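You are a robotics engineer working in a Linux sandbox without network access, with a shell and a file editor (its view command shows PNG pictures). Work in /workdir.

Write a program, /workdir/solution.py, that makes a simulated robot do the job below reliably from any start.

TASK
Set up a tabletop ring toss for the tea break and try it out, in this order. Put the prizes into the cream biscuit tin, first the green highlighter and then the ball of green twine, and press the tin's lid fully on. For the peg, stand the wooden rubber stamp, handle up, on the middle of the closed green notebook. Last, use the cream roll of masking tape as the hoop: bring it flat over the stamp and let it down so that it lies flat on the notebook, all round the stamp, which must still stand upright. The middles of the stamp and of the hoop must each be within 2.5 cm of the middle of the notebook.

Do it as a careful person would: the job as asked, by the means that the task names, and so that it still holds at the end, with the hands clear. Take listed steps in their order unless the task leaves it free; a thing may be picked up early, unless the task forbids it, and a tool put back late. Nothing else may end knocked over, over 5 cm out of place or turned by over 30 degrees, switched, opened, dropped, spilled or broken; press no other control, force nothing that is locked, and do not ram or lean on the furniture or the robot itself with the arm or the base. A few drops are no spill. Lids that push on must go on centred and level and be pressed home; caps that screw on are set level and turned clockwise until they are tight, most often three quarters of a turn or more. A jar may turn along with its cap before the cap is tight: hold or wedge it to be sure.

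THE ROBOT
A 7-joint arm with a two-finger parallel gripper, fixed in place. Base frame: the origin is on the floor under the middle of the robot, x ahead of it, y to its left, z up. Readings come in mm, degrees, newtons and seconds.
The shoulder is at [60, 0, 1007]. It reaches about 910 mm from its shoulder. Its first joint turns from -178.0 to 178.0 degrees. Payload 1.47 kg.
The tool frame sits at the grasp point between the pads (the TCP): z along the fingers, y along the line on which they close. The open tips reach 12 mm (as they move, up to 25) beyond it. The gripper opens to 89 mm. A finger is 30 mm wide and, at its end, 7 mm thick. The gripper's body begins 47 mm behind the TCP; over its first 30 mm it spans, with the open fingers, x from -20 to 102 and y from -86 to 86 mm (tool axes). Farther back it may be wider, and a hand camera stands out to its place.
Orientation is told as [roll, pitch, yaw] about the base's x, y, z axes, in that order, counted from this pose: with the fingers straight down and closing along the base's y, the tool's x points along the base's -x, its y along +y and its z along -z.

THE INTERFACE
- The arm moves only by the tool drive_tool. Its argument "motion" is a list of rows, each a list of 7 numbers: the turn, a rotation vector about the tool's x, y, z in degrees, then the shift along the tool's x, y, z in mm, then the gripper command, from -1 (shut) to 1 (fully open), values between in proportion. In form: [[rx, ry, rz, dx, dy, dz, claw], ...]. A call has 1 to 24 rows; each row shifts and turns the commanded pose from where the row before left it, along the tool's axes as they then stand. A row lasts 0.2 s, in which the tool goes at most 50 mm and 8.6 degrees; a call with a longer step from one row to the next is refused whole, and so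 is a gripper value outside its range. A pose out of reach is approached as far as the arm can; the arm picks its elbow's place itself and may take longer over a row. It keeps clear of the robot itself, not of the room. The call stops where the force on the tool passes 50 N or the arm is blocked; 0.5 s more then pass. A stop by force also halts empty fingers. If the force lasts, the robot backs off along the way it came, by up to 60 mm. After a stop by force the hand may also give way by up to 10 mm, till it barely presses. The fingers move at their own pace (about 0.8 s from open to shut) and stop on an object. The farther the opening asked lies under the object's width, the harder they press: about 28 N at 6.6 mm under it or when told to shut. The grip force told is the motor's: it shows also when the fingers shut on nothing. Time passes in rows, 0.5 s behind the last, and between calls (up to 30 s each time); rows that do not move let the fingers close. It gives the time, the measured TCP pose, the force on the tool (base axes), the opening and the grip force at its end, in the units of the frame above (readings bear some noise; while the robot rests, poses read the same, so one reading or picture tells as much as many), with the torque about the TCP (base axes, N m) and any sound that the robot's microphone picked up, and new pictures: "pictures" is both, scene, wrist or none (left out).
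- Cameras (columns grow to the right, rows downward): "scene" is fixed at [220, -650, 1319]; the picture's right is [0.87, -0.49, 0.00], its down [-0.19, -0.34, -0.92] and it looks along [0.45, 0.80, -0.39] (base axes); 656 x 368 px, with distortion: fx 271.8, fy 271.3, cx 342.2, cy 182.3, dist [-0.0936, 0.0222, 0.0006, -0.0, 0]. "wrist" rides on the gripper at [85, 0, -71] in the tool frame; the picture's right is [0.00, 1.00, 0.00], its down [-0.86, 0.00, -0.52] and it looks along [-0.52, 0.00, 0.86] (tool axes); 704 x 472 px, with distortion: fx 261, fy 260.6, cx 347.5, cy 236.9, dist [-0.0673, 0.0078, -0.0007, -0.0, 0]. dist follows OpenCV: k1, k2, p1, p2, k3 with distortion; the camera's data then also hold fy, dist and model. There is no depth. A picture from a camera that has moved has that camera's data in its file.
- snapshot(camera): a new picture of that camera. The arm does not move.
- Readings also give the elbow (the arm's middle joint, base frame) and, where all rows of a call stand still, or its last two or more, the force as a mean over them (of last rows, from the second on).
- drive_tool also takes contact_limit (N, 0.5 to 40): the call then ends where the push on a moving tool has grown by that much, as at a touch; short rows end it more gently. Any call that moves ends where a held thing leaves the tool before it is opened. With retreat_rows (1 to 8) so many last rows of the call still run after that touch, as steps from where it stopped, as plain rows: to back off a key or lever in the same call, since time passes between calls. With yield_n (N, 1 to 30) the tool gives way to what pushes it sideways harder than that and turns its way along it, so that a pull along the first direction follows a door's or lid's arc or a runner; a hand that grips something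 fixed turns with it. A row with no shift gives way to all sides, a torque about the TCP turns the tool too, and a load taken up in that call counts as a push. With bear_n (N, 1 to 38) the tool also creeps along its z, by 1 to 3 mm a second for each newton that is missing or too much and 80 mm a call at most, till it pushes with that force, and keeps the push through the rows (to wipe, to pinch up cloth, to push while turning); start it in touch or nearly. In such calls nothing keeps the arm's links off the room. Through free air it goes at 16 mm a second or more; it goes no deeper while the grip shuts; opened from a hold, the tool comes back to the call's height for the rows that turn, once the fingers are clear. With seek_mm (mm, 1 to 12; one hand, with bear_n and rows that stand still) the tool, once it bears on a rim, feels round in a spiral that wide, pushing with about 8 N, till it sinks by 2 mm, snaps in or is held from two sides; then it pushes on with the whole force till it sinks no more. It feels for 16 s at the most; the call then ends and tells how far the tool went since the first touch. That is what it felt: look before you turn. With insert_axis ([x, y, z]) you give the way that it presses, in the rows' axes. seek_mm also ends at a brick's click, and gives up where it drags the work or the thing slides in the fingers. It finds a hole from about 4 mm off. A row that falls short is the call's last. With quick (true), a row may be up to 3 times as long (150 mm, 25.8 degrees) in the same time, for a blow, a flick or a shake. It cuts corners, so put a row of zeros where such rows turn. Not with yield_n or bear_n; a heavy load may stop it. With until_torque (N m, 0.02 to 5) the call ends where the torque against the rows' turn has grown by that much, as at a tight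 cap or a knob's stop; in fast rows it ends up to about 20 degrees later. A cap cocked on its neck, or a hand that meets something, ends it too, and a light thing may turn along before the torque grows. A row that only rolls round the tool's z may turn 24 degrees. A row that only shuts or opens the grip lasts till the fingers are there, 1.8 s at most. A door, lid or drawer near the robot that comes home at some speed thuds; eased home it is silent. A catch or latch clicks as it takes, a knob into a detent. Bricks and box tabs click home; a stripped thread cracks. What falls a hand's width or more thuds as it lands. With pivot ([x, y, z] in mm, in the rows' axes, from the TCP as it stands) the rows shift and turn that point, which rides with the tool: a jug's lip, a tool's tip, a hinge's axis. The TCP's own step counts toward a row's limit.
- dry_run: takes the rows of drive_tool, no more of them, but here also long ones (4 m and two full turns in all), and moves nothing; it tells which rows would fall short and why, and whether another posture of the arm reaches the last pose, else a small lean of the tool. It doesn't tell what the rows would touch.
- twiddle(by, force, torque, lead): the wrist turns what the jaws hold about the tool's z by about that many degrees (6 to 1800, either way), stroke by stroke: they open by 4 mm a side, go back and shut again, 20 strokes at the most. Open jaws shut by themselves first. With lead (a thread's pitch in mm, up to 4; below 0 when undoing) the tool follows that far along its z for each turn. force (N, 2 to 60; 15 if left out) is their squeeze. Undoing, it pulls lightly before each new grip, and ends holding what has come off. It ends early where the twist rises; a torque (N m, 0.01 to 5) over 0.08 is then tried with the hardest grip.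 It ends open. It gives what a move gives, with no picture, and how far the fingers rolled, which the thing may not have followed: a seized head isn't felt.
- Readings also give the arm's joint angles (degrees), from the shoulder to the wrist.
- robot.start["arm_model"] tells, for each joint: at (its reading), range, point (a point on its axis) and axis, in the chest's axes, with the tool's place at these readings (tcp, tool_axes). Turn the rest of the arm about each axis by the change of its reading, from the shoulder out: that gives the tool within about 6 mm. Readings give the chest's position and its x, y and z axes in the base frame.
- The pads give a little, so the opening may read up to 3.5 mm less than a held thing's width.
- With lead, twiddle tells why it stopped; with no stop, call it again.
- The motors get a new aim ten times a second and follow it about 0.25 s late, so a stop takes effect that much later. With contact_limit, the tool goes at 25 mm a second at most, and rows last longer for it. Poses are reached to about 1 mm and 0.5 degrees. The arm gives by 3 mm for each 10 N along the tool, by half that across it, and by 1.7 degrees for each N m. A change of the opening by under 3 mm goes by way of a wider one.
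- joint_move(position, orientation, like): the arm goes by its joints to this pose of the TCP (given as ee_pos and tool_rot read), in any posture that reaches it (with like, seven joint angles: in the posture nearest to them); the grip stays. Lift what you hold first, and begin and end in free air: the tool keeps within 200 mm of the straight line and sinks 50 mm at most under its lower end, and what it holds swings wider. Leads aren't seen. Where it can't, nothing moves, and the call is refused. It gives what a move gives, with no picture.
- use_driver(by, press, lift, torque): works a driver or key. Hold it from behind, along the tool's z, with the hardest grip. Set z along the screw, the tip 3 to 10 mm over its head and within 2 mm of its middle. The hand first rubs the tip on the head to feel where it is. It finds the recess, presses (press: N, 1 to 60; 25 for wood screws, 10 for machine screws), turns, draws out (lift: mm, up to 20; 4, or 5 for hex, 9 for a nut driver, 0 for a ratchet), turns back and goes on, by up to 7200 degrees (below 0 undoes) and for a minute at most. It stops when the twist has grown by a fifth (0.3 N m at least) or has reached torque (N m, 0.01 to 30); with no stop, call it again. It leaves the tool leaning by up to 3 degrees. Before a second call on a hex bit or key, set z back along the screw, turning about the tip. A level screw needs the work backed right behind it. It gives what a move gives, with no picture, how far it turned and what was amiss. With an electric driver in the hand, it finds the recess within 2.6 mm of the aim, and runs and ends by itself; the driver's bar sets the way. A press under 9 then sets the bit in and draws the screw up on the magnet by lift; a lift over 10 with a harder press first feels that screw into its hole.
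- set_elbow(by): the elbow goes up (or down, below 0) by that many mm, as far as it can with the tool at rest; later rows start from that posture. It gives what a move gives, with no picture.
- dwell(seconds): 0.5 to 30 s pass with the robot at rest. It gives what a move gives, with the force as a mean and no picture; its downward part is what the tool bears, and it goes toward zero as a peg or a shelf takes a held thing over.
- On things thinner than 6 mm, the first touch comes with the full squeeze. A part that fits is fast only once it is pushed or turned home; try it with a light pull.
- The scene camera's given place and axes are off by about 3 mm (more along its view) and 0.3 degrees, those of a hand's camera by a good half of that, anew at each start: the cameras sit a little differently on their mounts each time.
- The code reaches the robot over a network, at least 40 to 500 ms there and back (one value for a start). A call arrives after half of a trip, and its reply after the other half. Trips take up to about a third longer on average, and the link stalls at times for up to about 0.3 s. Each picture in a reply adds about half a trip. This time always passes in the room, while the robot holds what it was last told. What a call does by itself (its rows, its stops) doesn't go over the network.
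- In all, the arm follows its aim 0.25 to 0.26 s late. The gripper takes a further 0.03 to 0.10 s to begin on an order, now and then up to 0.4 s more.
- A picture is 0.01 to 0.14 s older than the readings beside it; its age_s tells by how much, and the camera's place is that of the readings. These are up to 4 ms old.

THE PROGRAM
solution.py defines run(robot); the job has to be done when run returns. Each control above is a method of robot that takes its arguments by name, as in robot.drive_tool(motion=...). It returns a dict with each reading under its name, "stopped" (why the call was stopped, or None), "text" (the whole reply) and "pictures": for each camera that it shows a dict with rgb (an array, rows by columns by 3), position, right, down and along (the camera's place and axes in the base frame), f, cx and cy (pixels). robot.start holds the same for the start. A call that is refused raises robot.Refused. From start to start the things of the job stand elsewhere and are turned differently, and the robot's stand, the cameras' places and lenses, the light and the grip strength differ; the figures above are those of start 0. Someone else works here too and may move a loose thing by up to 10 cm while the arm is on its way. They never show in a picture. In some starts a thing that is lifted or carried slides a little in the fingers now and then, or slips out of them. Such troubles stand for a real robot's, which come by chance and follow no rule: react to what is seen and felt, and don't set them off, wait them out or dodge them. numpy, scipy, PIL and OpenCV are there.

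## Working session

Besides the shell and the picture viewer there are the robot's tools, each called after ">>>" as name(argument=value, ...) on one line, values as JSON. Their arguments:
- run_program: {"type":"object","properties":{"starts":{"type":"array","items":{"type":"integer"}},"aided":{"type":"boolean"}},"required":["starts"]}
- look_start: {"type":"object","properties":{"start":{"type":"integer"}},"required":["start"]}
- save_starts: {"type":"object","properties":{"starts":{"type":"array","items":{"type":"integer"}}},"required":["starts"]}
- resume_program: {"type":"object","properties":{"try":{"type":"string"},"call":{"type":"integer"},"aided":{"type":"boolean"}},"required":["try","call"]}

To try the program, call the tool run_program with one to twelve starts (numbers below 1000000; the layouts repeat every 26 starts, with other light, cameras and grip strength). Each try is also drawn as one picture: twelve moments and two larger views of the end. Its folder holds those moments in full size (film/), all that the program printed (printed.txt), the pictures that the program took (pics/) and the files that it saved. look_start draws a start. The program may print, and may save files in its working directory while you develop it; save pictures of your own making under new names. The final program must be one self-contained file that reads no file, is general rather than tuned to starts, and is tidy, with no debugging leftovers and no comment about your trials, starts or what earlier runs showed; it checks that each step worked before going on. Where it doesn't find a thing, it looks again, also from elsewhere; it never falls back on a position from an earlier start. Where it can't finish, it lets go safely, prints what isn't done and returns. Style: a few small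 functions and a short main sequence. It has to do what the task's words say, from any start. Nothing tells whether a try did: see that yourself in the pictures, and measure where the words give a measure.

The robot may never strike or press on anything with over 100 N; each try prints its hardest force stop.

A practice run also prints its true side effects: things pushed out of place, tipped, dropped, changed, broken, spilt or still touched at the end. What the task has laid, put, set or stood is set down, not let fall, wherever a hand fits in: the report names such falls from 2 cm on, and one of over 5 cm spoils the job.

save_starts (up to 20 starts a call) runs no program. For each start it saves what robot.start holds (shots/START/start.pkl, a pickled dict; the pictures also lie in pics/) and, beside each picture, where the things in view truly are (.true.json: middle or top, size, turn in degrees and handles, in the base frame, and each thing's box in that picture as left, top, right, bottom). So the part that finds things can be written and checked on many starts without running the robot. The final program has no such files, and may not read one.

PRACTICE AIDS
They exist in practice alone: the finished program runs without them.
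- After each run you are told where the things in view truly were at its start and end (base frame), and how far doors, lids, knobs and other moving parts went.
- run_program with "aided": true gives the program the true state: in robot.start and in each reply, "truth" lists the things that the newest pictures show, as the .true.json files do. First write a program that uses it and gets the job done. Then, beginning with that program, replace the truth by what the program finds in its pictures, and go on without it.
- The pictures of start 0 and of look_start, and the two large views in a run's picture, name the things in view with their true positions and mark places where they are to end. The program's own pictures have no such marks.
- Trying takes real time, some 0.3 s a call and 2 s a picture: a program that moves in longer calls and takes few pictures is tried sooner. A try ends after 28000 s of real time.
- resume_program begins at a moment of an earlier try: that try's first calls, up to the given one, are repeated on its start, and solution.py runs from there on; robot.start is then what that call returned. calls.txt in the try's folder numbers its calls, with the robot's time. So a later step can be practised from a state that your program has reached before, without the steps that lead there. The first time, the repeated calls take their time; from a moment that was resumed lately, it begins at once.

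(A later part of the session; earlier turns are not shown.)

```bash
cd /workdir && sed -n 1,560p solution.py
```

```text
"""Tabletop ring toss: prizes into the tin, lid on, stamp on the notebook, tape round the stamp.

Things are found by fitting their known outlines to pictures of the wrist camera.
Lengths are in mm and angles in degrees, in the base frame unless said otherwise.
"""
import re
from collections import namedtuple
from contextlib import suppress
from itertools import product

import cv2
import numpy as np
from scipy.signal import fftconvolve
from scipy.spatial.transform import Rotation

TABLE = 750.0
SHOULDER = np.array([60.0, 0.0, 1007.0])
UP = np.array([0.0, 0.0, 1.0])
TOOL_ZERO = np.diag([-1.0, 1.0, -1.0])
CAMERA = np.array([85.0, 0.0, -71.0])
FULL_OPENING = 89.0
TIN_RIM, TIN_FLOOR, LID_SKIRT, NOTEBOOK_TOP = 85.0, 4.0, 14.0, 13.0


# ---------------------------------------------------------------- geometry

class Pose(namedtuple("Pose", "p R")):
    """A place and three axes; a @ b is the pose b, given in the frame a."""

    def __matmul__(self, other):
        return Pose(self.p + self.R @ other.p, self.R @ other.R)

    def inverse(self):
        return Pose(-self.R.T @ self.p, self.R.T)

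    def apply(self, points):
        return np.asarray(points, float) @ self.R.T + self.p

    def shifted(self, by):
        return Pose(self.p + by, self.R)


def turn(vector):
    return cv2.Rodrigues(np.radians(vector))[0]


def turn_between(a, b):
    """The rotation vector, in the axes a, that takes them to the axes b."""
    return Rotation.from_matrix(a.T @ b).as_rotvec(degrees=True)


def level(heading):
    return turn(UP * heading)[:, 0]


def heading_of(vector):
    return np.degrees(np.arctan2(vector[1], vector[0]))


def bearing(point):
    return heading_of(point - SHOULDER)


def apart(a, b):
    """Distance seen from above."""
    return np.hypot(a[0] - b[0], a[1] - b[1])


def at_height(point, z):
    return np.array([point[0], point[1], z])


def tilt(pose):
    return np.degrees(np.arccos(np.clip(pose.R[2, 2], -1, 1)))


def alike(a, b, distance, angle):
    return np.linalg.norm(a.p - b.p) < distance and np.linalg.norm(turn_between(a.R, b.R)) < angle


def wrap(angle, period=360.0):
    return (angle + period / 2) % period - period / 2


def attitude(heading, lean):
    """Tool axes with the camera toward the heading and the fingers leaning that way."""
    return turn(UP * heading) @ turn([0, -lean, 0]) @ np.diag([1.0, -1.0, -1.0])


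def tool_heading(axes):
    return heading_of(axes[:, 1]) + 90


def lathe(*profile):
    """Points on the circles (height, radius) about the z axis."""
    a = np.linspace(0, 2 * np.pi, 60, endpoint=False)
    return np.vstack([np.column_stack([r * np.cos(a), r * np.sin(a), 0 * a + z]) for z, r in profile])


def block(x, y, z, gap=1000.0):
    """A grid of points that fills the box with these three ranges."""
    return np.array(list(product(*(np.linspace(a, b, int((b - a) / gap) + 2) for a, b in (x, y, z)))))


def tip_reach(opening):
    """How far the fingertips stand beyond the TCP."""
    return np.sqrt(55.0**2 - (opening / 2 - 9) ** 2) - 30.0


def finger_boxes(opening):
    """Boxes round the two fingers and their links, in the tool frame."""
    y, z = opening / 2, tip_reach(opening)
    boxes = [((-15, 15), (y, y + 8), (z - 20, z)), ((-15, 15), (y, y + 14), (z - 38, z - 20)),
             ((-13, 13), (y + 4, y + 24), (z - 50, z - 38)), ((-13, 13), (y + 8, y + 36), (z - 70, z - 50)),
             ((-8, 8), (35, 53 + 0.75 * y), (-70, -43))]
    return boxes + [(bx, (-by[1], -by[0]), bz) for bx, by, bz in boxes]


# Palm, wrist, connector and camera, in the tool frame.
HAND_BOXES = [((-20, 20), (-52, 52), (-80, -47)), ((-40, 40), (-52, 52), (-280, -80)),
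              ((-65, -30), (-25, 25), (-135, -85)), ((70, 104), (-17, 17), (-95, -58))]
HAND_CORNERS = np.vstack([block(*box) for box in HAND_BOXES])


# ---------------------------------------------------------------- the things

# Each thing's origin is the middle of its foot when it stands as it should.
# parts: convex point sets whose outline is fitted; slack: how far the real outline may stray from theirs;
# colour: the map that shows it (None: plain edges); skin: points that must look cream;
# yaws: turns to be tried; rests: the ways it can lie.
Kind = namedtuple("Kind", "parts slack colour skin yaws rests")
UPRIGHT = (np.eye(3),)
KINDS = {
    "highlighter": Kind([lathe(*product(range(-57, 58, 19), [8.5]))[:, ::-1] + [0, 0, 8.5]],
                        1.5, "green", None, range(0, 180, 12), UPRIGHT),
    "twine": Kind([lathe((0, 28), (3, 33), (10, 36), (22, 37), (48, 37), (60, 36.5), (67, 34), (70, 29))],
                  2.5, "green", None, range(0, 180, 45), UPRIGHT + (turn([90, 0, 0]),)),
    "notebook": Kind([block((-76, 76), (-105, 105), (13, 13), gap=30)], 1.5, "green", None, range(0, 180, 10), UPRIGHT),
    "stamp": Kind([lathe((36, 6.8), (46, 10.5), (52, 13.2), (57, 15), (61, 15.4), (66, 14.7), (70, 12.8),
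                         (76, 5), (78, 0)),
                   lathe((18, 8), (36, 6.8)),
                   np.vstack([block((-30, 30), (-14, 14), (6, 18), gap=12), block((-28, 28), (-12, 12), (1, 2))])],
                  1.2, "brown", None, range(0, 360, 30), UPRIGHT + (turn([90, 0, 0]), turn([0, 109, 0]))),
    "tin": Kind([lathe((TIN_RIM, 97.5)), lathe((2, 97))], 0.8, None, None, [0], UPRIGHT),
    "lid": Kind([lathe((LID_SKIRT, 100.5), (0, 100.5))], 0.8, None, lathe((15, 45), (15, 85)), [0], UPRIGHT),
    "tape": Kind([lathe((25, 56)), lathe((25, 40.5))], 1.2, None, lathe((25, 45), (25, 52)), [0], UPRIGHT),
}


def body(name):
    return np.vstack(KINDS[name].parts)


def toppled(axes):
    return axes[2, 2] < 0.4


def foot_height(kind, rest):
    """How far the thing's origin is above the floor on which it lies in this way."""
    return -(np.vstack(kind.parts) @ rest[2]).min() if toppled(rest) else 0.0


# ---------------------------------------------------------------- vision

def ramp(value, low, high):
    return np.clip((value - low) / (high - low), 0, 1)


def white_balance(picture):
    """Channel gains that make the gripper's white body, at the foot of the wrist picture, grey."""
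    rows, columns = picture["rgb"].shape[:2]
    white = np.median(picture["rgb"][-rows // 20:, columns * 2 // 5:columns * 3 // 5].reshape(-1, 3), axis=0)
    return white.mean() / white


class View:
    """A wrist picture with its colour maps. Pixel positions are those of a lens without distortion."""

    def __init__(self, picture, gains, tool, opening):
        self.eye = Pose(np.array(picture["position"]),
                        np.column_stack([picture[k] for k in ("right", "down", "along")]))
        self.lens = picture
        self.rgb = cv2.GaussianBlur(np.float32(picture["rgb"] * gains / 255), (0, 0), 0.6)
        hue, saturation, value = cv2.split(cv2.cvtColor(self.rgb, cv2.COLOR_RGB2HSV))
        lit = ramp(value * saturation, 0.015, 0.04)
        cream = ramp(abs(hue - 50), 28, 18) * ramp(abs(saturation - 0.16), 0.13, 0.09) * ramp(value, 0.2, 0.3)
        glare = picture["rgb"].max(axis=2) > 245
        self.maps = {
            "green": ramp(abs(hue - 122), 26, 18) * ramp(saturation, 0.08, 0.3) * lit,
            "brown": ramp(abs(wrap(hue - 24)), 37, 31) * ramp(saturation, 0.2, 0.45) * ramp(saturation, 0.8, 0.7) * lit,
            "cream": np.maximum(cream, glare).astype(np.float32),
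        }
        self.free = np.ones(hue.shape, np.float32)
        for box in finger_boxes(opening) + HAND_BOXES[:1]:
            self.hide(tool.apply(block(*box, gap=15)))

    def project(self, points):
        q = (points - self.eye.p) @ self.eye.R
        return self.lens["f"] * q[..., :2] / np.maximum(q[..., 2:], 1.0)

    def pixels(self, uv):
        x, y = np.moveaxis(np.clip(uv / self.lens["f"], -2, 2), -1, 0)
        k1, k2, p1, p2, k3 = self.lens["dist"]
        r = x * x + y * y
        g = 1 + r * (k1 + r * (k2 + r * k3))
        return np.stack([self.lens["cx"] + self.lens["f"] * (x * g + 2 * p1 * x * y + p2 * (r + 2 * x * x)),
                         self.lens["cy"] + self.lens["fy"] * (y * g + 2 * p2 * x * y + p1 * (r + 2 * y * y))], -1)

    def sample(self, image, uv):
        at = np.float32(self.pixels(uv))
        return cv2.remap(image, at if at.ndim == 3 else at[None], None, cv2.INTER_LINEAR)

    def hide(self, points):
        """Leave out the part of the picture that this convex body covers."""
        hull = cv2.convexHull(np.int32(self.pixels(self.project(points)).round()))
        cv2.fillConvexPoly(self.free, hull, 0)
        cv2.polylines(self.free, [hull], True, 0, 3)

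    def from_above(self, image, grid):
        """The image laid out on a grid of points, and where that is in sight."""
        uv = self.project(grid)
        return self.sample(image, uv), np.float32(self.sample(self.free, uv) > 0.99)


def outline(view, kind, pose):
    """Points of the thing's outline in its own frame, with their outward normals in the picture."""
    rims, sides = [], []
    for part in kind.parts:
        uv = view.project(pose.apply(part))
        order = cv2.convexHull(np.float32(uv), returnPoints=False)[:, 0]
        order = np.append(order, order[0])
        steps = np.diff(uv[order], axis=0)
        lengths = np.linalg.norm(steps, axis=1) + 1e-9
        normals = steps[:, ::-1] * [1, -1] / lengths[:, None]
        run = np.append(0, np.cumsum(lengths))
        at = np.arange(0.5, run[-1], max(2.0, run[-1] / 120))
        points = np.column_stack([np.interp(at, run, column) for column in part[order].T])
        rims.append((points, normals[np.searchsorted(run, at) - 1]))
        sides.append((normals, np.sum(normals * uv[order[:-1]], axis=1)))
    shown = []
    for i, (points, normals) in enumerate(rims):
        uv, keep = view.project(pose.apply(points)), np.ones(len(points), bool)
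        for j, (faces, offsets) in enumerate(sides):
            if kind.colour and j != i:
                keep &= (uv @ faces.T - offsets).max(axis=1) > 1.0
        shown.append(np.hstack([points, normals])[keep])
    return np.hsplit(np.vstack(shown), [3])


def edges(view, kind, uv, normals, reach):
    """For each outline point: the likeliest edge's offset along the normal, its strength, and if it is in sight."""
    offsets = np.linspace(-reach, reach, 2 * int(2 * reach) + 1)
    line = uv[:, None] + offsets[:, None] * normals[:, None]
    inner, outer = line - normals[:, None], line + normals[:, None]
    if kind.colour:
        image = view.maps[kind.colour]
        step = np.maximum(view.sample(image, inner) - view.sample(image, outer), 0)
        strength = step / (step + 0.25)
    else:
        step = np.linalg.norm(view.sample(view.rgb, inner) - view.sample(view.rgb, outer), axis=2)
        strength = step / (step + 0.04)
    if kind.skin is not None:
        beside = [view.sample(view.maps["cream"], line + side * normals[:, None]) for side in (-2.5, 2.5)]
        strength *= 0.4 + 0.6 * np.maximum(*beside)
    clear = np.minimum(view.sample(view.free, inner), view.sample(view.free, outer)) > 0.99
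    peak = (step >= np.roll(step, 1, 1)) & (step >= np.roll(step, -1, 1)) & clear
    peak[:, [0, -1]] = False
    strength = strength * peak
    best = np.argmax(strength * np.exp(-0.5 * (offsets / reach) ** 2), axis=1)
    return offsets[best], strength[np.arange(len(uv)), best], clear[:, len(offsets) // 2]


# score: how well the picture bears the pose out, from 0 to 1; share: how much of the outline is in sight.
Sighting = namedtuple("Sighting", "pose score share")
FLAT, PROPPED = (30, 30, 2, 0.01, 0.01, 30), (30, 30, 8, 8, 8, 0.01)


def bleed(kind, points, scale):
    """The pixels by which blur may shift each outline point: it swells coloured patches and the tape's thin core."""
    return np.ones(len(points)) if kind.colour else 3 * scale * (np.hypot(points[:, 0], points[:, 1]) < 45)


def judge(view, kind, pose):
    points, normals = outline(view, kind, pose)
    if len(points) < 8:
        return Sighting(pose, 0.0, 0.0)
    scale = view.lens["f"] / np.linalg.norm(pose.p - view.eye.p)
    uv, slack = view.project(pose.apply(points)), 1.0 + kind.slack * scale
    offset, strength, clear = edges(view, kind, uv, normals, slack + 2)
    if clear.sum() < 8:
        return Sighting(pose, 0.0, 0.0)
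    give = bleed(kind, points, scale) * clear
    offset -= give * np.clip(give @ offset / (give @ give + 1e-6), -1, 1)
    score = np.mean(((abs(offset) <= slack) * ramp(strength, 0.2, 0.45))[clear])
    if kind.skin is not None:
        skin = view.project(pose.apply(kind.skin))
        free = view.sample(view.free, skin)
        score *= ramp(np.sum(view.sample(view.maps["cream"], skin) * free) / max(free.sum(), 1.0), 0.2, 0.6)
    return Sighting(pose, float(score), float(clear.mean()))


def fit(view, kind, start, leeway=FLAT, frame=None, reach=10.0):
    """Draw the outline onto the picture's edges. Leeway: the likely shifts along and turns about the frame's axes."""
    frame = frame or Pose(start.p, np.eye(3))
    scale = view.lens["f"] / np.linalg.norm(start.p - view.eye.p)

    def varied(x):
        return frame @ Pose(x[:3] * leeway[:3], turn(x[3:6] * leeway[3:])) @ frame.inverse() @ start

    x = np.zeros(7)
    for narrowing in (1, 1, 0.7, 0.5, 0.3, 0.2):
        width = max(3.5, reach * scale * narrowing)
        points, normals = outline(view, kind, varied(x))
        if len(points) < 8:
            break
        uv = view.project(varied(x).apply(points))
        offset, strength, _ = edges(view, kind, uv, normals, width)
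        slopes = [np.sum((view.project(varied(x + d).apply(points)) - uv) * normals, axis=1) / 1e-3
                  for d in np.eye(7)[:6] * 1e-3]
        slopes = np.column_stack(slopes + [bleed(kind, points, scale) / 2])
        offset -= slopes[:, 6] * x[6]
        change = np.zeros(7)
        for spread in (1.5, 0.8, 0.4, 0.3):
            weight = 0.3 * strength**2 / (1 + ((offset - slopes @ change) / (spread * width)) ** 2) ** 2
            change = np.linalg.solve(slopes.T * weight @ slopes + np.eye(7), slopes.T * weight @ offset - x)
        x += change
    return judge(view, kind, varied(x))


def fit_lying(view, kind, start):
    """Fit a thing that lies as at the start; a wide one may also prove to be propped up on something."""
    if kind.skin is not None and tilt(start) > 3:
        return fit(view, kind, start, PROPPED)
    flat = fit(view, kind, start)
    if kind.skin is not None and flat.score < 0.85:
        propped = fit(view, kind, start, PROPPED)
        if propped.score > flat.score + 0.15 and tilt(propped.pose) > 3:
            return propped
    return flat._replace(pose=Pose(at_height(flat.pose.p, start.p[2]), flat.pose.R))


def fit_held(view, kind, tool, hold, swing):
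    """Fit a thing in the fingers, which may have slid, or swung between the pads by about that many degrees."""
    best = Sighting(tool @ hold, 0.0, 0.0)
    for pitch, reach in ((0, 6), (0, 14), (2, 14), (-2, 14), (4, 14), (-4, 14)):
        start = tool @ Pose(np.zeros(3), turn([0, pitch * swing, 0])) @ hold
        seen = fit(view, kind, start, (6, 3, 6, swing / 5, swing, swing / 5), tool, reach)
        if seen.score > best.score + 0.05:
            best = seen
        if best.score > 0.9:
            break
    return best


def support(views, kind, pose):
    """The pose's score over all the views that show it, a little less if they show little of it."""
    seen = [fit(view, kind, pose, (4, 4, 2, 0.01, 0.01, 5), reach=6) for view in views]
    return sum(each.share**2 * each.score for each in seen) / (0.08 + sum(each.share**2 for each in seen))


def ring_scores(image, free, radius):
    """How well a circle of this radius, in cells, follows edges when centred on each cell."""
    dx, dy = (cv2.Sobel(image, cv2.CV_32F, *order) / 4 for order in ((1, 0), (0, 1)))
    gradient = dx + 1j * dy
    edge = np.sum(gradient**2, axis=2) * cv2.erode(free, None) / (np.sum(abs(gradient) ** 2, axis=2) + 0.04**2)
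    y, x = np.mgrid[-30:31, -30:31]
    ring = ramp(abs(np.hypot(x, y) - radius), 1.2, 0.3)
    return fftconvolve(edge, ring / ring.sum() * np.exp(-2j * np.arctan2(y, x)), "same").real


def patch_scores(image, footprint):
    """How much more a colour fills the footprint, in cells, than its margin when centred on each cell."""
    half = int(max(abs(part).max() for part in footprint)) + 6
    inside = np.zeros((2 * half + 1,) * 2, np.float32)
    for part in footprint:
        cv2.fillConvexPoly(inside, cv2.convexHull(np.int32(half + 0.5 - part)), 1)
    margin = cv2.dilate(inside, cv2.getStructuringElement(cv2.MORPH_ELLIPSE, (9, 9))) - cv2.dilate(inside, None)
    return fftconvolve(image, inside / inside.sum() - margin / margin.sum(), "same")


def guesses(view, kind, rest, floor, radius, count=4, cell=4.0):
    """Rough poses, within the radius of the camera, of a thing that lies on the floor in the way rest."""
    key = (kind.parts[0] @ rest.T).mean(axis=0)
    y, x = np.mgrid[-radius - 120:radius + 120:cell, -radius - 120:radius + 120:cell]
    grid = np.dstack([x, y, 0 * x]) + at_height(view.eye.p, floor + foot_height(kind, rest) + key[2])
    image, free = view.from_above(view.maps[kind.colour] if kind.colour else view.rgb, grid)
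    yaws = np.array(kind.yaws)
    round_top = not toppled(rest) and np.isclose(*np.ptp(kind.parts[0][:, :2], axis=0))
    if kind.colour is None:
        scores = [ring_scores(image, free, kind.parts[0][0, 0] / cell)]
    else:
        parts = [(part @ rest.T - key) / cell for part in kind.parts[:1 if round_top else None]]
        scores = [patch_scores(np.where(free, image, 0.25), [(part @ turn(UP * yaw).T)[:, :2] for part in parts])
                  for yaw in yaws[:1 if round_top else None]]
    best = np.max(scores, axis=0) * (np.hypot(x, y) <= radius)
    for _ in range(count):
        at = np.unravel_index(np.argmax(best), best.shape)
        if best[at] < 0.2:
            return
        best[np.hypot(x - x[at], y - y[at]) < 25] = 0
        likeliest = yaws[np.argsort([score[at] for score in scores])[-2:]]
        for yaw in yaws[yaws < 180][::2] if round_top and len(kind.parts) > 1 else likeliest:
            yield Pose(grid[at] - turn(UP * yaw) @ key, turn(UP * yaw) @ rest)


def propped_guesses(view, kind, floor, radius, count=12):
    """Rough poses, within the radius of the camera, of a cream disc or ring that has only one edge on the floor."""
    rim, found = kind.parts[0][:60:4], []
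    size = rim[0, 0]
    y, x = np.mgrid[-radius:radius:size / 10, -radius:radius:size / 10]
    for slope, heading in product((12, 24, 36, 48), range(0, 360, 30)):
        rest = turn(level(heading) * slope)
        grid = np.dstack([x, y, 0 * x]) + at_height(view.eye.p, floor + size * np.sin(np.radians(slope)))
        inside, outside = (sum(view.sample(view.maps["cream"], view.project(grid + point))
                               for point in rim * [scale, scale, 1] @ rest.T) for scale in (0.88, 1.15))
        at = np.unravel_index(np.argmax(inside - outside), x.shape)
        found.append(((inside - outside)[at], Pose(grid[at], rest)))
    return [pose for _, pose in sorted(found, key=lambda item: -item[0])[:count]]


# ---------------------------------------------------------------- the arm

class Mishap(Exception):
    """Something went wrong that another attempt may put right."""


class Missing(Mishap):
    """A thing wasn't seen from anywhere."""


def high_pose(azimuth, aside=0.0, lean=31.0):
    """A tool pose high over the near edge of the table."""
    return Pose(at_height(SHOULDER + level(azimuth) * 420, TABLE + 420), attitude(azimuth + aside, lean))


def looking_pose(point, height):
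    """A tool pose that looks down on the point; far out, it keeps back from what stands behind."""
    radii, radius, heading = (320, 520, 700, 850), apart(point, SHOULDER), bearing(point)
    axes = attitude(heading, np.interp(radius, radii, (5, 18, 31, 45)))
    eye = at_height(point, TABLE + height) - level(heading) * np.interp(radius, radii, (-60, 20, 50, 90))
    return Pose(eye - axes @ CAMERA, axes)


def route(start, goal):
    """Poses along the straight line between these two, turning the way that doesn't wind up the wrist."""
    first, last = (wrap(tool_heading(pose.R) - bearing(pose.p)) + bearing(pose.p) for pose in (start, goal))
    rest = turn_between(turn(UP * (last - first)) @ start.R, goal.R)
    count = int(max(np.linalg.norm(goal.p - start.p) / 40, np.hypot(last - first, np.linalg.norm(rest)) / 7.5)) + 1
    return [Pose(start.p + (goal.p - start.p) * part, turn(UP * (last - first) * part) @ start.R @ turn(rest * part))
            for part in np.linspace(0, 1, count + 1)]


class Arm:
    """Moves given in the base frame, and pictures from the wrist."""

    def __init__(self, robot):
        self.robot, self.reading = robot, robot.start
        self.gains = white_balance(robot.start["pictures"]["wrist"])
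        self.opening, self.heard_snap = FULL_OPENING, False

    @property
    def pose(self):
        axes = Rotation.from_euler("xyz", self.reading["tool_rot"], degrees=True).as_matrix() @ TOOL_ZERO
        return Pose(np.array(self.reading["ee_pos"]), axes)

    @property
    def width(self):
        return self.reading["gripper_width"]

    @property
    def wound_up(self):
        joints = self.reading["joint angles"]
        return max(abs(joints[2]), abs(joints[4]), abs(joints[6])) > 80 or joints[5] < 0

    def listen(self, reply):
        self.heard_snap |= bool(re.search("heard:.*snap", reply["text"]))
        return reply

    def view(self):
        picture = self.listen(self.robot.snapshot(camera="wrist"))["pictures"]["wrist"]
        return View(picture, self.gains, self.pose, self.width)

    def drive(self, rows, **options):
        """Run the rows; tell whether they ran to their end."""
        claw = 2 * self.opening / FULL_OPENING - 1
        self.reading = self.listen(self.robot.drive_tool(motion=[[*map(float, row), claw] for row in rows], **options))
        return not self.reading["stopped"]

    def grip(self, opening):
        self.opening = opening
        self.drive([np.zeros(6)])

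    def follow(self, poses, step, **options):
        """Go through the poses in straight lines; tell whether nothing stopped the tool."""
        rows, last = [], self.pose
        for pose in poses:
            shift, swing = pose.p - last.p, turn_between(last.R, pose.R)
            count = int(max(np.linalg.norm(shift) / step, np.linalg.norm(swing) / 8)) + 1
            rows += [[*swing / count, *(shift / count @ last.R @ turn(swing * k / count))] for k in range(count)]
            last = pose
        return all(self.drive(rows[k:k + 24], **options) for k in range(0, len(rows), 24))

    def go(self, *poses, step=45.0):
        """Move through free air, and make sure of arriving."""
        for path in (poses, poses[-1:]):
            if not alike(self.pose, poses[-1], 1.8, 1.2) and not self.follow(path, step):
                raise Mishap(self.reading["stopped"])
        if not alike(self.pose, poses[-1], 6, 3):
            raise Mishap("the arm fell short")

    def come_down(self, pose, step=5.0, limit=4.0, axis=UP):
        """Line up over the pose and sink to it along the axis, or till something is touched; give the way left."""
        self.go(pose.shifted(axis * (axis @ (self.pose.p - pose.p))))
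        self.follow([pose], step, contact_limit=limit)
        return axis @ (self.pose.p - pose.p)

    def press(self, force):
        """Feel round for a fit below the tool and push it home."""
        self.drive(np.zeros((2, 6)), bear_n=force, seek_mm=7, insert_axis=(-UP @ self.pose.R).tolist())

    def unwind(self):
        """Take up a relaxed posture, with every joint far from its stops."""
        azimuth = float(np.clip(bearing(self.pose.p), -15, 55))
        pose = high_pose(azimuth)
        for point in (pose.p, at_height(self.pose.p, pose.p[2])):
            if self.pose.p[2] < TABLE + 300:
                self.follow([Pose(point, self.pose.R)], 45)
        angles = Rotation.from_matrix(pose.R @ TOOL_ZERO).as_euler("xyz", degrees=True)
        try:
            self.reading = self.robot.joint_move(position=pose.p.tolist(), orientation=angles.tolist(),
                                                 like=[azimuth, -30, 0, 120, 0, 55, 0])
        except self.robot.Refused:
            self.follow([pose], 45)


# ---------------------------------------------------------------- grasps and goals
# A grasp is a pose of the tool, a goal a pose of the thing; each comes with a penalty.

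def pinch(point, heading, lean, width, lowest):
    """The tool pose whose pads cover the point, with their lower corner at the height lowest."""
    axes = attitude(heading, lean)
    depth = (point[2] - lowest - 15 * abs(axes[2, 0])) / -axes[2, 2]
    return Pose(point + axes[:, 2] * (depth - tip_reach(width)), axes)


def outward(pose):
    """The heading away from the robot, in the thing's own frame."""
    return heading_of(level(bearing(pose.p)) @ pose.R)


def highlighter_grasps(pose):
    heading = heading_of(pose.R[:, 0])
    return [(pinch(pose.apply([shift, 0, 8.5]), heading + flip, lean, 17, pose.p[2] + 2),
             abs(shift) / 3 + abs(lean - 12) / 3)
            for flip, lean, shift in product((0, 180), (-10, 0, 10, 20, 30), range(-45, 46, 15))]


def twine_grasps(pose):
    middle = pose.apply([0, 0, 35])
    if toppled(pose.R):
```

```bash
cd /workdir && sed -n 560,1060p solution.py
```

```text
    if toppled(pose.R):
        headings = heading_of(pose.R[:, 2]) + np.arange(0, 360, 90)
    else:
        headings = bearing(middle) + np.arange(-120, 121, 15)
    return [(Pose(middle + UP * height, attitude(heading, lean)), abs(lean - 15) / 4 + height - 8)
            for heading, lean, height in product(headings, (-15, -5, 5, 15, 25), (8, 16))]


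def lid_grasps(pose):
    return [(pose @ pinch(28 * UP, outward(pose) + aside, lean, 20, 19), abs(lean - 16) / 2)
            for aside, lean in product(range(-90, 91, 30), (-10, 0, 10, 18, 23))]


def stamp_grasps(pose):
    knob = pose.apply([0, 0, 62])
    if toppled(pose.R):
        ways = product(heading_of(pose.R[:, 2]) + [0, 180], (-22, 0, 22), (-28, -20, 0, 10, 25, 45, 52))
        return [(pinch(knob + attitude(way + askew, lean)[:, 0] * lean / 6, way + askew, lean, 31, knob[2] - 13),
                 abs(askew)) for way, askew, lean in ways]
    return [(Pose(knob, attitude(bearing(knob) + aside, lean)) @ Pose(-8 * UP, np.eye(3)),
             abs(aside) / 10 + (lean - 30) / 5)
            for aside, lean in product(range(-30, 31, 15), (30, 40, 50))]


def tape_grasps(pose):
    return [(pose @ pinch(20 * UP + level(heading + 90) * side, heading, 40, 21, 3), 0)
            for heading, side in product(outward(pose) + np.arange(-120, 121, 15), (-45.5, 45.5))]


def all_round(axes=np.eye(3)):
    return [turn(UP * yaw) @ axes for yaw in range(0, 360, 15)]


def highlighter_goals(poses, hold):
    """To one side of the tin, which leaves room for the twine."""
    middle = poses["tin"].p + UP * TIN_FLOOR
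    return [(Pose(middle + axes @ [ahead, side, 0], axes), abs(ahead) / 10 + (25 - abs(side)) / 2)
            for axes, ahead, side in product(all_round(), (-22, -11, 0, 11, 22), (-25, -18, 18, 25))]


def twine_goals(poses, hold):
    """On the tin's floor beside the highlighter, so that the lid can shut."""
    across = poses["highlighter"].R[:, 1]
    aside = (poses["highlighter"].p - poses["tin"].p) @ across
    middle = poses["tin"].p + UP * (TIN_FLOOR + 35) - across * np.copysign(np.clip(58 - abs(aside), 15, 48), aside)
    return [(Pose(middle - axes[:, 2] * 35, axes), 0) for axes in all_round(poses["twine"].R)]


def lid_goals(poses, hold):
    return [(Pose(poses["tin"].p + UP * (TIN_RIM - LID_SKIRT), axes), 0) for axes in all_round()]


def stamp_goals(poses, hold):
    """Upright, its long side pointing a way along which the hand can later bring the tape.

    A toppled stamp may instead be laid there with its handle toward the robot, to be stood up with a new grasp.
    """
    middle, rest = poses["notebook"].p + UP * NOTEBOOK_TOP, poses["stamp"].R
    goals = [(Pose(middle, axes),
              min(strain(Pose(middle, attitude(heading_of(axes[:, 0]) + flip, 40))) for flip in (0, 180)))
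             for axes in all_round()]
    if toppled(rest):
        goals += [(Pose(middle + UP * foot_height(KINDS["stamp"], rest) - level(heading_of(axes[:, 2])) * 30, axes),
                   30 + strain(Pose(middle, attitude(heading_of(-axes[:, 2]), 45)))) for axes in all_round(rest)]
    return goals


def tape_goals(poses, hold):
    """With the finger that is inside the roll beside the stamp's long side."""
    stamp = poses["stamp"]
    yaw = heading_of(stamp.R[:, 0]) - tool_heading(hold.R.T)
    return [(Pose(stamp.p, turn(UP * (yaw + flip + askew))), abs(askew))
            for flip, askew in product((0, 180), (-12, 0, 12))]


# base: what the thing is put on; width: the opening that holds it; opening, release: those before and after;
# swing: about how far it may turn between the pads.
Handling = namedtuple("Handling", "base width opening release swing grasps goals")
HANDLING = {
    "highlighter": Handling("tin", 16, 34, 28, 2, highlighter_grasps, highlighter_goals),
    "twine": Handling("tin", 72, FULL_OPENING, 84, 0.01, twine_grasps, twine_goals),
    "lid": Handling("tin", 21, 44, 44, 8, lid_grasps, lid_goals),
    "stamp": Handling("notebook", 31, 55, 44, 8, stamp_grasps, stamp_goals),
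    "tape": Handling("stamp", 21, 44, 30, 8, tape_grasps, tape_goals),
}


def strain(tool):
    """A penalty for a tool pose that stretches, folds or twists the arm, or juts out over the back of the table."""
    flange = tool.apply(-247 * UP) - SHOULDER
    along = flange @ tool.R[:, 2]
    wrist = np.hypot(along, np.sqrt(max(flange @ flange - along**2, 0)) - 76)
    twist = abs(wrap(tool_heading(tool.R) - bearing(tool.p)))
    slant = np.degrees(np.arccos(np.clip(-tool.R[2, 2], -1, 1)))
    jut = apart(tool.apply(HAND_CORNERS).T, SHOULDER).max() - max(660, apart(tool.p, SHOULDER) + 50)
    return (max(0, wrist - 600) + max(0, 230 - wrist) / 2 + max(0, twist - 100) + (twist / 35) ** 2
            + max(0, slant - 50) / 2 + max(0, jut) / 2)


def crowding(tool, opening, obstacles):
    """A penalty for a hand that, sinking to this pose, passes near the obstacle points or the table."""
    low, high = np.array(finger_boxes(opening) + HAND_BOXES, float).transpose(2, 0, 1)
    near = obstacles[np.linalg.norm(obstacles - tool.p, axis=1) < 220]
    points = np.vstack([near - UP * rise for rise in range(0, 76, 15)])
    points = tool.inverse().apply(points[points[:, 2] > tool.p[2] - 45])[:, None]
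    beyond = np.maximum(low - points, points - high)
    gaps = np.linalg.norm(np.maximum(beyond, 0), axis=2) + np.minimum(beyond.max(axis=2), 0)
    return max(0, 11 - gaps.min(initial=tool.apply(HAND_CORNERS)[:, 2].min() - TABLE - 15)) ** 2 / 2


def easiest(options, *extras):
    """The cost and index of about the best of the (tool pose, penalty) options; each extra(tool) adds to the cost."""
    best = (np.inf, None)
    for cost, index in sorted((penalty + strain(tool), index) for index, (tool, penalty) in enumerate(options)):
        for extra in extras:
            if cost > best[0] - 2:
                break
            cost += extra(options[index][0])
        else:
            best = min(best, (cost, index))
    return best


# ---------------------------------------------------------------- finding, picking and placing

# Rounds of high poses to look from: over the middle of the table, over its back and ends, and over its near edge.
SURVEYS = ([(-15,), (20,), (55,)],
           [(-15, -45, 50), (5, 0, 50), (35, 0, 50), (55, 45, 50)],
           [(-5, 0, 10), (20, 0, 10), (45, 0, 10)])
EMPTY_HEIGHT, LOADED_HEIGHT = TABLE + 120, TABLE + 45  # the least heights at which the hand moves about


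class Bench:
    """Where the things are, and the ways to handle them."""

    def __init__(self, robot):
        self.arm = Arm(robot)
        self.poses, self.homes = {}, {}  # where each thing is, and where it was first picked up
        self.fresh = set()  # the things that the latest close look has confirmed
        self.fallen = set()  # the things that lie where they fell
        self.held, self.hold = None, None  # the thing in the hand, and its pose in the tool frame
        self.tried = []  # the grasps begun so far

    # Moving about

    def lifted(self, tool):
        """The tool pose, raised till the hand and its load clear the things on the table."""
        load = [self.hold.apply(body(self.held))] if self.held else []
        points = tool.apply(np.vstack([HAND_CORNERS, [25 * UP]] + load))
        lift = max(0, (LOADED_HEIGHT if self.held else EMPTY_HEIGHT) - points[:, 2].min())
        for name in self.poses.keys() - {self.held}:
            thing = self.poses[name].apply(body(name))
            middle = thing.mean(axis=0)
            near = apart(points.T, middle) < apart(thing.T, middle).max() + 45
            lift = max(lift, thing[:, 2].max() + 28 - points[near, 2].min(initial=np.inf))
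        return tool.shifted(UP * lift)

    def rise(self):
        self.arm.go(self.lifted(self.arm.pose), step=25)

    def travel(self, goal):
        """Go to above the goal, over whatever lies on the way."""
        self.arm.go(*map(self.lifted, route(self.lifted(self.arm.pose), self.lifted(goal))))

    # Finding things

    def floor(self, name, point):
        """The height of what the thing would lie on at this point."""
        others = {other: pose.inverse().apply(point) for other, pose in self.poses.items() if other != name}
        if name in ("tin", "notebook"):
            return TABLE
        if "lid" in others and np.hypot(*others["lid"][:2]) < 100:
            return self.poses["lid"].p[2] + LID_SKIRT + 1
        if "tin" in others and np.hypot(*others["tin"][:2]) < 98:
            return TABLE + (TIN_RIM - LID_SKIRT if name == "lid" else TIN_FLOOR)
        if "notebook" in others and all(abs(others["notebook"][:2]) < (77, 105)):
            return TABLE + NOTEBOOK_TOP
        return TABLE

    def refit(self, view, name):
        """Correct the thing's pose a little; give the fit's score, or 0 if the view doesn't show it there."""
        last = self.poses[name]
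        seen = fit_lying(view, KINDS[name], last)
        if seen.score > 0.62 and seen.share > 0.2 and apart(seen.pose.p, last.p) < 18:
            self.poses[name] = seen.pose
            return seen.score
        return 0

    def search(self, views, name, radius):
        """Take the pose that the views bear out best, within the radius of their eyes; tell whether there is one."""
        kind = KINDS[name]
        floors = {TABLE} | {self.floor(name, pose.p) for pose in self.poses.values()}
        seen = [fit_lying(view, kind, guess) for view, rest, floor in product(views, kind.rests, floors)
                for guess in guesses(view, kind, rest, floor, radius) if abs(self.floor(name, guess.p) - floor) < 1]
        if name in self.poses:
            seen += [fit_lying(view, kind, self.poses[name]) for view in views]
        if kind.skin is not None and name in self.homes and not any(each.score > 0.85 for each in seen):
            seen += [fit_lying(view, kind, guess) for view, floor in product(views, floors)
                     for guess in propped_guesses(view, kind, floor, min(radius, 350))]
        likely = [each.pose for each in seen if each.score > 0.6 and each.share > 0.4]
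        score, pose = max(((support(views, kind, pose), pose) for pose in likely),
                          key=lambda item: item[0], default=(0, None))
        if score > 0.62:
            self.poses[name] = pose
        return score > 0.62

    def survey(self, names):
        """Look over the whole table, from more and more places, till these things are found."""
        self.arm.opening, self.fresh = FULL_OPENING, set()
        for places in SURVEYS:
            views = []
            for place in sorted(places, reverse=bool(bearing(self.arm.pose.p) > 20)):
                self.travel(high_pose(*place))
                views.append(self.arm.view())
            names = [name for name in names if not self.search(views, name, 600)]
            if not names:
                return
        raise Missing("can't find the " + " or the ".join(names))

    def find(self, name):
        """Make sure from close by where the thing is, and those that lie with it."""
        for _ in range(5):
            if name in self.fresh:
                return
            if name not in self.poses:
                self.survey([other for other in KINDS if other not in self.poses])
            point, self.arm.opening = self.poses[name].p, FULL_OPENING
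            self.travel(looking_pose(point, 320 if self.fallen else 250))
            view = self.arm.view()
            scores = {other: self.refit(view, other) for other, pose in self.poses.items() if apart(pose.p, point) < 70}
            self.fresh = set(filter(scores.get, scores))
            for other in self.fallen - self.fresh - {name}:
                self.search([view], other, 240)
            if name in self.fresh and scores[name] < 0.85:
                self.search([view], name, 120)
            elif name not in self.fresh and not self.search([view], name, 240):
                self.survey([name])
        raise Mishap(f"can't make out the {name}")

    # Planning

    def obstacles(self, floor, *ignored):
        points = np.vstack([pose.apply(body(name)) for name, pose in self.poses.items() if name not in ignored])
        return points[points[:, 2] > floor + 1]

    def placings(self, name, hold):
        """The tool poses, with penalties, that bring the thing to its goals when it is held like this."""
        return [(goal @ hold.inverse(), penalty) for goal, penalty in HANDLING[name].goals(self.poses, hold)]

    def best_placing(self, name, hold):
        handling = HANDLING[name]
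        obstacles = self.obstacles(TABLE + NOTEBOOK_TOP, name, "stamp" if name == "tape" else name)
        return easiest(self.placings(name, hold), lambda tool: crowding(tool, handling.release, obstacles))

    def room(self, name, grasp):
        """The penalty for what is near a hand at this grasp, and the opening to come with: narrow in a tight spot."""
        obstacles = self.obstacles(self.poses[name].apply(body(name))[:, 2].min(), name)
        return min((crowding(grasp, opening, obstacles) + penalty, opening)
                   for opening, penalty in ((HANDLING[name].opening, 0), (HANDLING[name].release, 10)))

    def repetition(self, grasp):
        """The penalty for a grasp that is like those already begun."""
        return 6 * sum(alike(grasp, earlier, 12, angle) for earlier, angle in product(self.tried, (5, 25)))

    def best_grasp(self, name):
        pose = self.poses[name]
        return easiest(HANDLING[name].grasps(pose), self.repetition,
                       lambda tool: self.room(name, tool)[0],
                       lambda tool: self.best_placing(name, tool.inverse() @ pose)[0])

    # Picking up

    def aim_at(self, name, choice):
        """The chosen grasp, corrected by a new picture."""
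        if not self.refit(self.arm.view(), name):
            raise Mishap(f"the {name} is no longer where it was")
        return HANDLING[name].grasps(self.poses[name])[choice][0]

    def pick(self, name):
        handling, arm = HANDLING[name], self.arm
        _, choice = self.best_grasp(name)
        grasp = handling.grasps(self.poses[name])[choice][0]
        axis = UP if toppled(self.poses[name].R) else self.poses[name].R[:, 2]
        _, opening = self.room(name, grasp)
        self.tried.append(grasp)
        self.fallen.discard(name)
        arm.opening, self.fresh = opening, set()
        if arm.wound_up:
            arm.unwind()
        self.travel(grasp)
        if arm.come_down(self.aim_at(name, choice).shifted(axis * 25), axis=axis) > 5:
            raise Mishap(f"the way down to the {name} isn't free")
        arm.come_down(self.aim_at(name, choice), step=3, axis=axis)
        if not alike(arm.pose, self.aim_at(name, choice), 6, 5):
            raise Mishap(f"the fingers aren't round the {name}")
        arm.grip(0)
        if abs(arm.width - handling.width) > 5:
            arm.grip(opening)
            raise Mishap(f"the fingers didn't get hold of the {name}")
        self.held, self.hold = name, arm.pose.inverse() @ self.poses[name]
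        self.homes.setdefault(name, self.poses[name])
        self.rise()

    # Setting down

    def gripping(self):
        return bool(self.held) and self.arm.width > HANDLING[self.held].width - 8

    def check_load(self):
        """See how the load sits in the fingers now, and that its base is still in place."""
        name, base, tool = self.held, HANDLING[self.held].base, self.arm.pose
        if not self.gripping():
            raise Mishap(f"the {name} slipped out of the fingers")
        view, expected = self.arm.view(), tool @ self.hold
        seen = fit_held(view, KINDS[name], tool, self.hold, HANDLING[name].swing)
        if seen.score < 0.5:
            raise Mishap(f"can't see how the {name} is held")
        self.hold = tool.inverse() @ Pose(at_height(seen.pose.p, expected.p[2]), seen.pose.R)
        if name != "lid" and not self.refit(view, base):
            raise Mishap(f"the {base} is no longer where it was")

    def bring(self):
        """Carry the load over its goal and line it up just above; give the tool pose that sets it down."""
        _, choice = self.best_placing(self.held, self.hold)
        for _ in range(3):
            self.travel(self.placings(self.held, self.hold)[choice][0])
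            self.check_load()
            aim = self.placings(self.held, self.hold)[choice][0]
            unhindered = self.arm.come_down(aim.shifted(UP * 30)) < 4
            self.check_load()
            better = self.placings(self.held, self.hold)[choice][0]
            if unhindered and alike(aim, better, 12, 8):
                return better
        raise Mishap(f"the way down isn't free for the {self.held}")

    def touch_down(self, aim):
        """Sink gently till the load is borne; give how far above the aim that was."""
        return self.arm.come_down(aim.shifted(UP * -12), step=1.5, limit=2.5) - 12

    def let_go(self, pose):
        """Open the fingers on the load, which now has about this pose, and draw back upward."""
        name, self.held = self.held, None
        self.poses[name] = pose
        self.arm.grip(HANDLING[name].release)
        self.rise()

    def place(self):
        for _ in range(3):
            aim = self.bring()
            if -8 < self.touch_down(aim) < 12 and self.gripping():
                return self.let_go(aim @ self.hold)
        raise Mishap(f"the {self.held} doesn't come to rest at the right height")

    def put_back(self):
        """Set the load down where it was first picked up."""
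        name, home = self.held, self.homes[self.held]
        rest = self.poses[name].R if toppled(self.poses[name].R) else np.eye(3)
        point = at_height(home.p, TABLE + foot_height(KINDS[name], rest))
        options = [(Pose(point, axes) @ self.hold.inverse(), 10 * abs(axes[:, 0] @ home.R[:, 1]))
                   for axes in all_round(rest)]
        obstacles = self.obstacles(TABLE, name)
        aim = options[easiest(options, lambda tool: crowding(tool, HANDLING[name].release, obstacles))[1]][0]
        self.travel(aim)
        self.arm.come_down(aim.shifted(UP * 20))
        self.touch_down(aim)
        self.let_go(aim @ self.hold)

    def recover(self):
        """After a mishap: set down what is still held, note what has fallen, and free the arm."""
        with suppress(Mishap):
            if self.gripping():
                self.put_back()
        if self.gripping():
            self.arm.follow([Pose(at_height(self.arm.pose.p, TABLE), self.arm.pose.R)], 3, contact_limit=2.5)
            self.arm.grip(HANDLING[self.held].release)
        if self.held:
            name, self.held, point = self.held, None, self.arm.pose.apply(self.hold.p)
            self.poses[name] = Pose(at_height(point, self.floor(name, point)), np.eye(3))
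            self.fallen.add(name)
        self.fresh = set()
        with suppress(Mishap):
            self.rise()
        self.arm.unwind()


# ---------------------------------------------------------------- the job

def move(bench, name, in_place):
    """Set the thing down on its base unless that has been done; tell whether it is seen there afterwards."""
    def seen_in_place():
        bench.find(HANDLING[name].base)
        bench.find(name)
        return in_place(bench.poses[name], bench.poses)

    # What has fallen into its place is taken up and set down properly, if the hand fits in.
    if seen_in_place() and (name not in bench.fallen or bench.best_grasp(name)[0] > 90):
        return True
    bench.pick(name)
    bench.place()
    return seen_in_place()


def in_tin(pose, poses):
    return apart(pose.p, poses["tin"].p) < 80 and pose.p[2] < TABLE + 45


def near_tin(bench, name, distance):
    return apart(bench.poses[name].p, bench.poses["tin"].p) < distance


def on_middle(pose, poses, tolerance=12):
    return apart(pose.p, poses["notebook"].p) < tolerance and tilt(pose) < 4


def round_stamp(pose, poses):
    return apart(pose.p, poses["stamp"].p) < 20 and on_middle(pose, poses, 20) and on_middle(poses["stamp"], poses, 20)


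def stow_highlighter(bench):
    return move(bench, "highlighter", in_tin)


def stow_twine(bench):
    return (near_tin(bench, "twine", 80) or stow_highlighter(bench)) and move(bench, "twine", in_tin)


def close_tin(bench):
    """Press the lid on. It is fast once it is heard to snap, which may be only as the fingers open."""
    arm = bench.arm
    if not near_tin(bench, "lid", 175):
        bench.find("tin")
    bench.find("lid")
    bench.pick("lid")
    aim = bench.bring()
    arm.heard_snap = False
    bench.touch_down(aim)
    for force in (20, 30):
        arm.press(force)
        bench.check_load()
        above, slant = arm.pose.p[2] - aim.p[2], tilt(arm.pose @ bench.hold)
        if arm.heard_snap or above > 5 or slant > 3:
            break
    if not arm.heard_snap and (above > 3 or above < -6 or slant > 2):
        raise Mishap("the lid doesn't go home")
    bench.let_go(Pose(at_height(arm.pose.apply(bench.hold.p), TABLE + TIN_RIM - LID_SKIRT), np.eye(3)))
    return arm.heard_snap


def stand_stamp(bench):
    return move(bench, "stamp", on_middle)


def ring_stamp(bench):
    """Lay the tape round the stamp; if that has been upset, take the tape away and stand it up again."""
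    bench.find("notebook")
    if "stamp" in bench.fresh and on_middle(bench.poses["stamp"], bench.poses, 16):
        return move(bench, "tape", round_stamp)
    bench.find("tape")
    if "tape" in bench.homes and apart(bench.poses["tape"].p, bench.homes["tape"].p) > 30:
        bench.pick("tape")
        bench.put_back()
    return stand_stamp(bench) and move(bench, "tape", round_stamp)


STEPS = {
    "put the highlighter into the tin": stow_highlighter,
    "put the twine into the tin": stow_twine,
    "press the lid on": close_tin,
    "stand the stamp on the notebook": stand_stamp,
    "lay the tape round the stamp": ring_stamp,
}


def persist(bench, step, attempts=20, searches=3):
    """Try the step till it is seen to have worked; tell whether it did."""
    while attempts and searches:
        attempts -= 1
        try:
            if step(bench):
                return True
        except (Mishap, bench.arm.robot.Refused) as mishap:
            print("Mishap:", mishap)
            searches -= isinstance(mishap, Missing)
            bench.recover()
    return False


def run(robot):
    bench = Bench(robot)
    bench.arm.unwind()
    to_do = list(STEPS)
    while to_do and persist(bench, STEPS[to_do[0]]):
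        to_do.pop(0)
    print("Not done: " + "; ".join(to_do) if to_do else "The ring toss is set up and tried out.")
```

View /workdir/v/sheet.png

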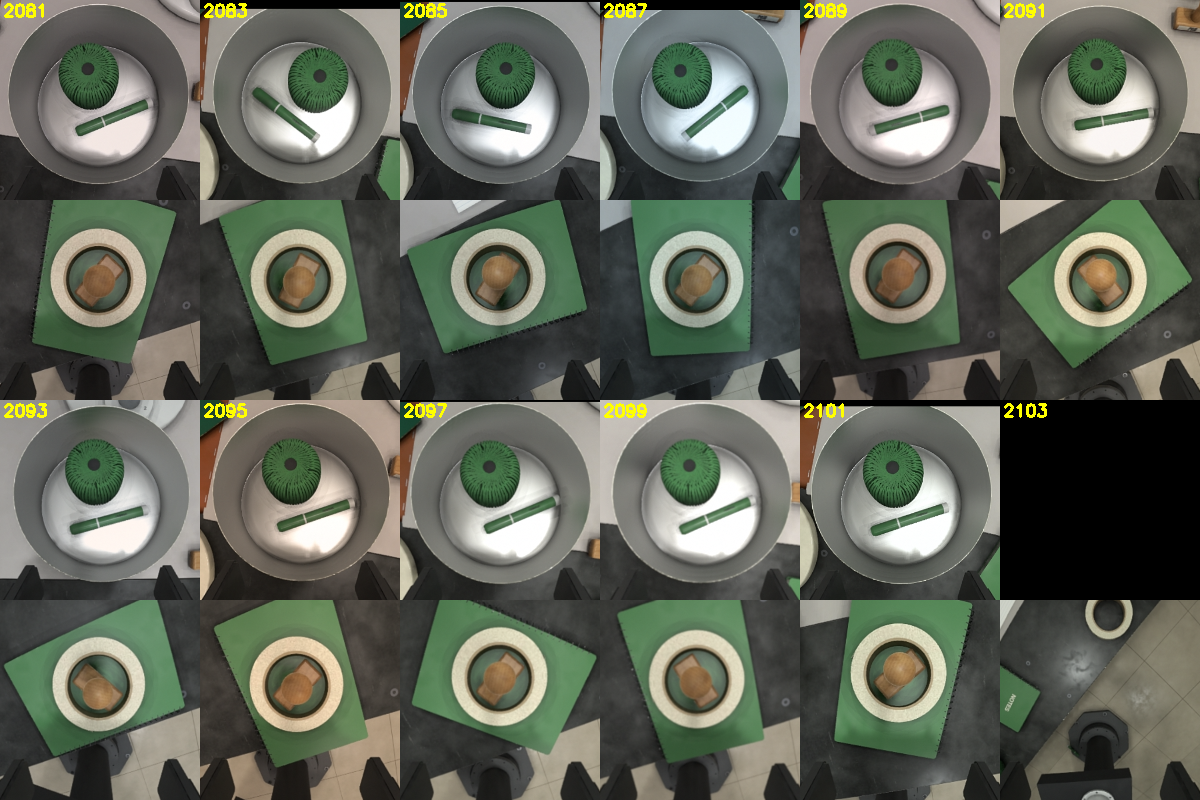

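```bash
cd /workdir && cat /tmp/strip.py; cat /tmp/sheet.py; ls runs | tail -14; for s in 2093 2099 2103; do echo == $s; cat runs/037_start$s/printed.txt; done; ls runs/037_start2103
```

```text
import sys,glob,cv2,numpy as np
rows=[]
for spec in sys.argv[1:]:
    run,a=spec.split(':'); pics=sorted(glob.glob(f'/workdir/runs/{run}/pics/*wrist.png'))[int(a):int(a)+6]; row=[]
    for p in pics:
        t=cv2.resize(cv2.imread(p),(234,157),interpolation=cv2.INTER_AREA); cv2.putText(t,run[9:]+' '+p.split('/')[-1][:3],(3,13),0,0.45,(0,255,255),1); row.append(t)
    rows.append(np.hstack(row))
cv2.imwrite('/workdir/v/strip.png',np.vstack(rows))
import sys,glob,json,cv2,numpy as np
sys.path.insert(0,'/workdir')
import importlib.util
s=importlib.util.spec_from_file_location('m','/workdir/clean.py'); m=importlib.util.module_from_spec(s); s.loader.exec_module(m)
tins=eval(sys.argv[2])
tiles=[]
for d in sorted(glob.glob(f'/workdir/runs/{sys.argv[1]}_*')):
    n=int(d.split('start')[-1]); tin=np.array([*tins[n],790.]); pics=sorted(glob.glob(d+'/pics/*wrist.png')); best=None
    for p in pics:
        c=json.load(open(p[:-4]+'.json')); q=np.array([np.dot(tin-c['position'],c[k]) for k in ('right','down','along')])
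        if q[2]<120 or q[2]>420: continue
        u,v=c['cx']+c['f']*q[0]/q[2],c['cy']+c['f']*q[1]/q[2]; r=int(c['f']*135/q[2])
        if abs(q[0]/q[2])>0.5 or abs(q[1]/q[2])>0.5 or np.hypot(*(np.array(c['position'])-tin)[:2])>130: continue
        im=cv2.copyMakeBorder(cv2.imread(p),300,300,300,300,0); crop=cv2.resize(im[int(v)+300-r:int(v)+300+r,int(u)+300-r:int(u)+300+r],(200,200))
        h=cv2.cvtColor(crop[50:150,50:150],cv2.COLOR_BGR2HSV); g=((abs(h[...,0].astype(int)-62)<14)&(h[...,1]>70)).mean()
        if g>0.08: best=crop
    last=cv2.imread(pics[-1]); last=cv2.resize(last[40:340,200:500],(200,200))
    t=np.vstack([best if best is not None else last*0,last]); cv2.putText(t,str(n),(3,16),0,0.55,(0,255,255),2); tiles.append(t)
while len(tiles)%6: tiles.append(tiles[0]*0)
cv2.imwrite('/workdir/v/sheet.png',np.vstack([np.hstack(tiles[i:i+6]) for i in range(0,len(tiles),6)]))
036_start1060
036_start1062
037_start2081
037_start2083
037_start2085
037_start2087
037_start2089
037_start2091
037_start2093
037_start2095
037_start2097
037_start2099
037_start2101
037_start2103
== 2093
Mishap: stopped in row 10: the held thing left the tool; the commanded pose is now the measured one
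The ring toss is set up and tried out.
== 2099
Mishap: stopped in row 1: the held thing left the tool; the commanded pose is now the measured one
The ring toss is set up and tried out.
== 2103
Mishap: stopped in row 1: the held thing left the tool; the commanded pose is now the measured one
Mishap: can't find the highlighter
Mishap: can't find the highlighter
Mishap: can't find the highlighter
Not done: put the highlighter into the tin; put the twine into the tin; press the lid on; stand the stamp on the notebook; lay the tape round the stamp
calls.txt
film
film.png
pics
printed.txt
solution.py
```

```bash
cd /workdir && for s in 2093 2099 2103; do echo == $s; wc -l runs/037_start$s/calls.txt; grep -n -i -B3 -A2 "left the tool\|stopped" runs/037_start$s/calls.txt | cut -c1-220 | head -20; done; head -30 runs/037_start2103/calls.txt | cut -c1-200; ls runs/037_start2103/pics | head -30
```

```text
== 2093
141 runs/037_start2093/calls.txt
== 2099
150 runs/037_start2099/calls.txt
== 2103
121 runs/037_start2103/calls.txt
1 3.5 s joint_move
2 5.1 s drive_tool
3 5.4 s snapshot
4 8.0 s drive_tool
5 8.3 s snapshot
6 10.9 s drive_tool
7 11.9 s drive_tool
8 12.2 s snapshot
9 26.0 s drive_tool
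10 27.0 s drive_tool
11 27.2 s snapshot
12 29.6 s drive_tool
13 30.6 s drive_tool
14 30.9 s snapshot
15 33.4 s drive_tool
16 33.7 s snapshot
17 38.2 s drive_tool
18 38.6 s snapshot
19 41.4 s drive_tool
20 41.7 s snapshot
21 43.2 s drive_tool
22 45.0 s drive_tool
23 46.0 s drive_tool
24 47.1 s drive_tool
25 49.2 s drive_tool
26 50.8 s joint_move
27 53.8 s drive_tool
28 54.0 s snapshot
29 57.1 s drive_tool
30 58.1 s drive_tool
000_scene.json
000_scene.png
000_wrist.json
000_wrist.png
004_wrist.json
004_wrist.png
006_wrist.json
006_wrist.png
010_wrist.json
010_wrist.png
014_wrist.json
014_wrist.png
017_wrist.json
017_wrist.png
020_wrist.json
020_wrist.png
022_wrist.json
022_wrist.png
025_wrist.json
025_wrist.png
035_wrist.json
035_wrist.png
039_wrist.json
039_wrist.png
042_wrist.json
042_wrist.png
045_wrist.json
045_wrist.png
048_wrist.json
048_wrist.png
```

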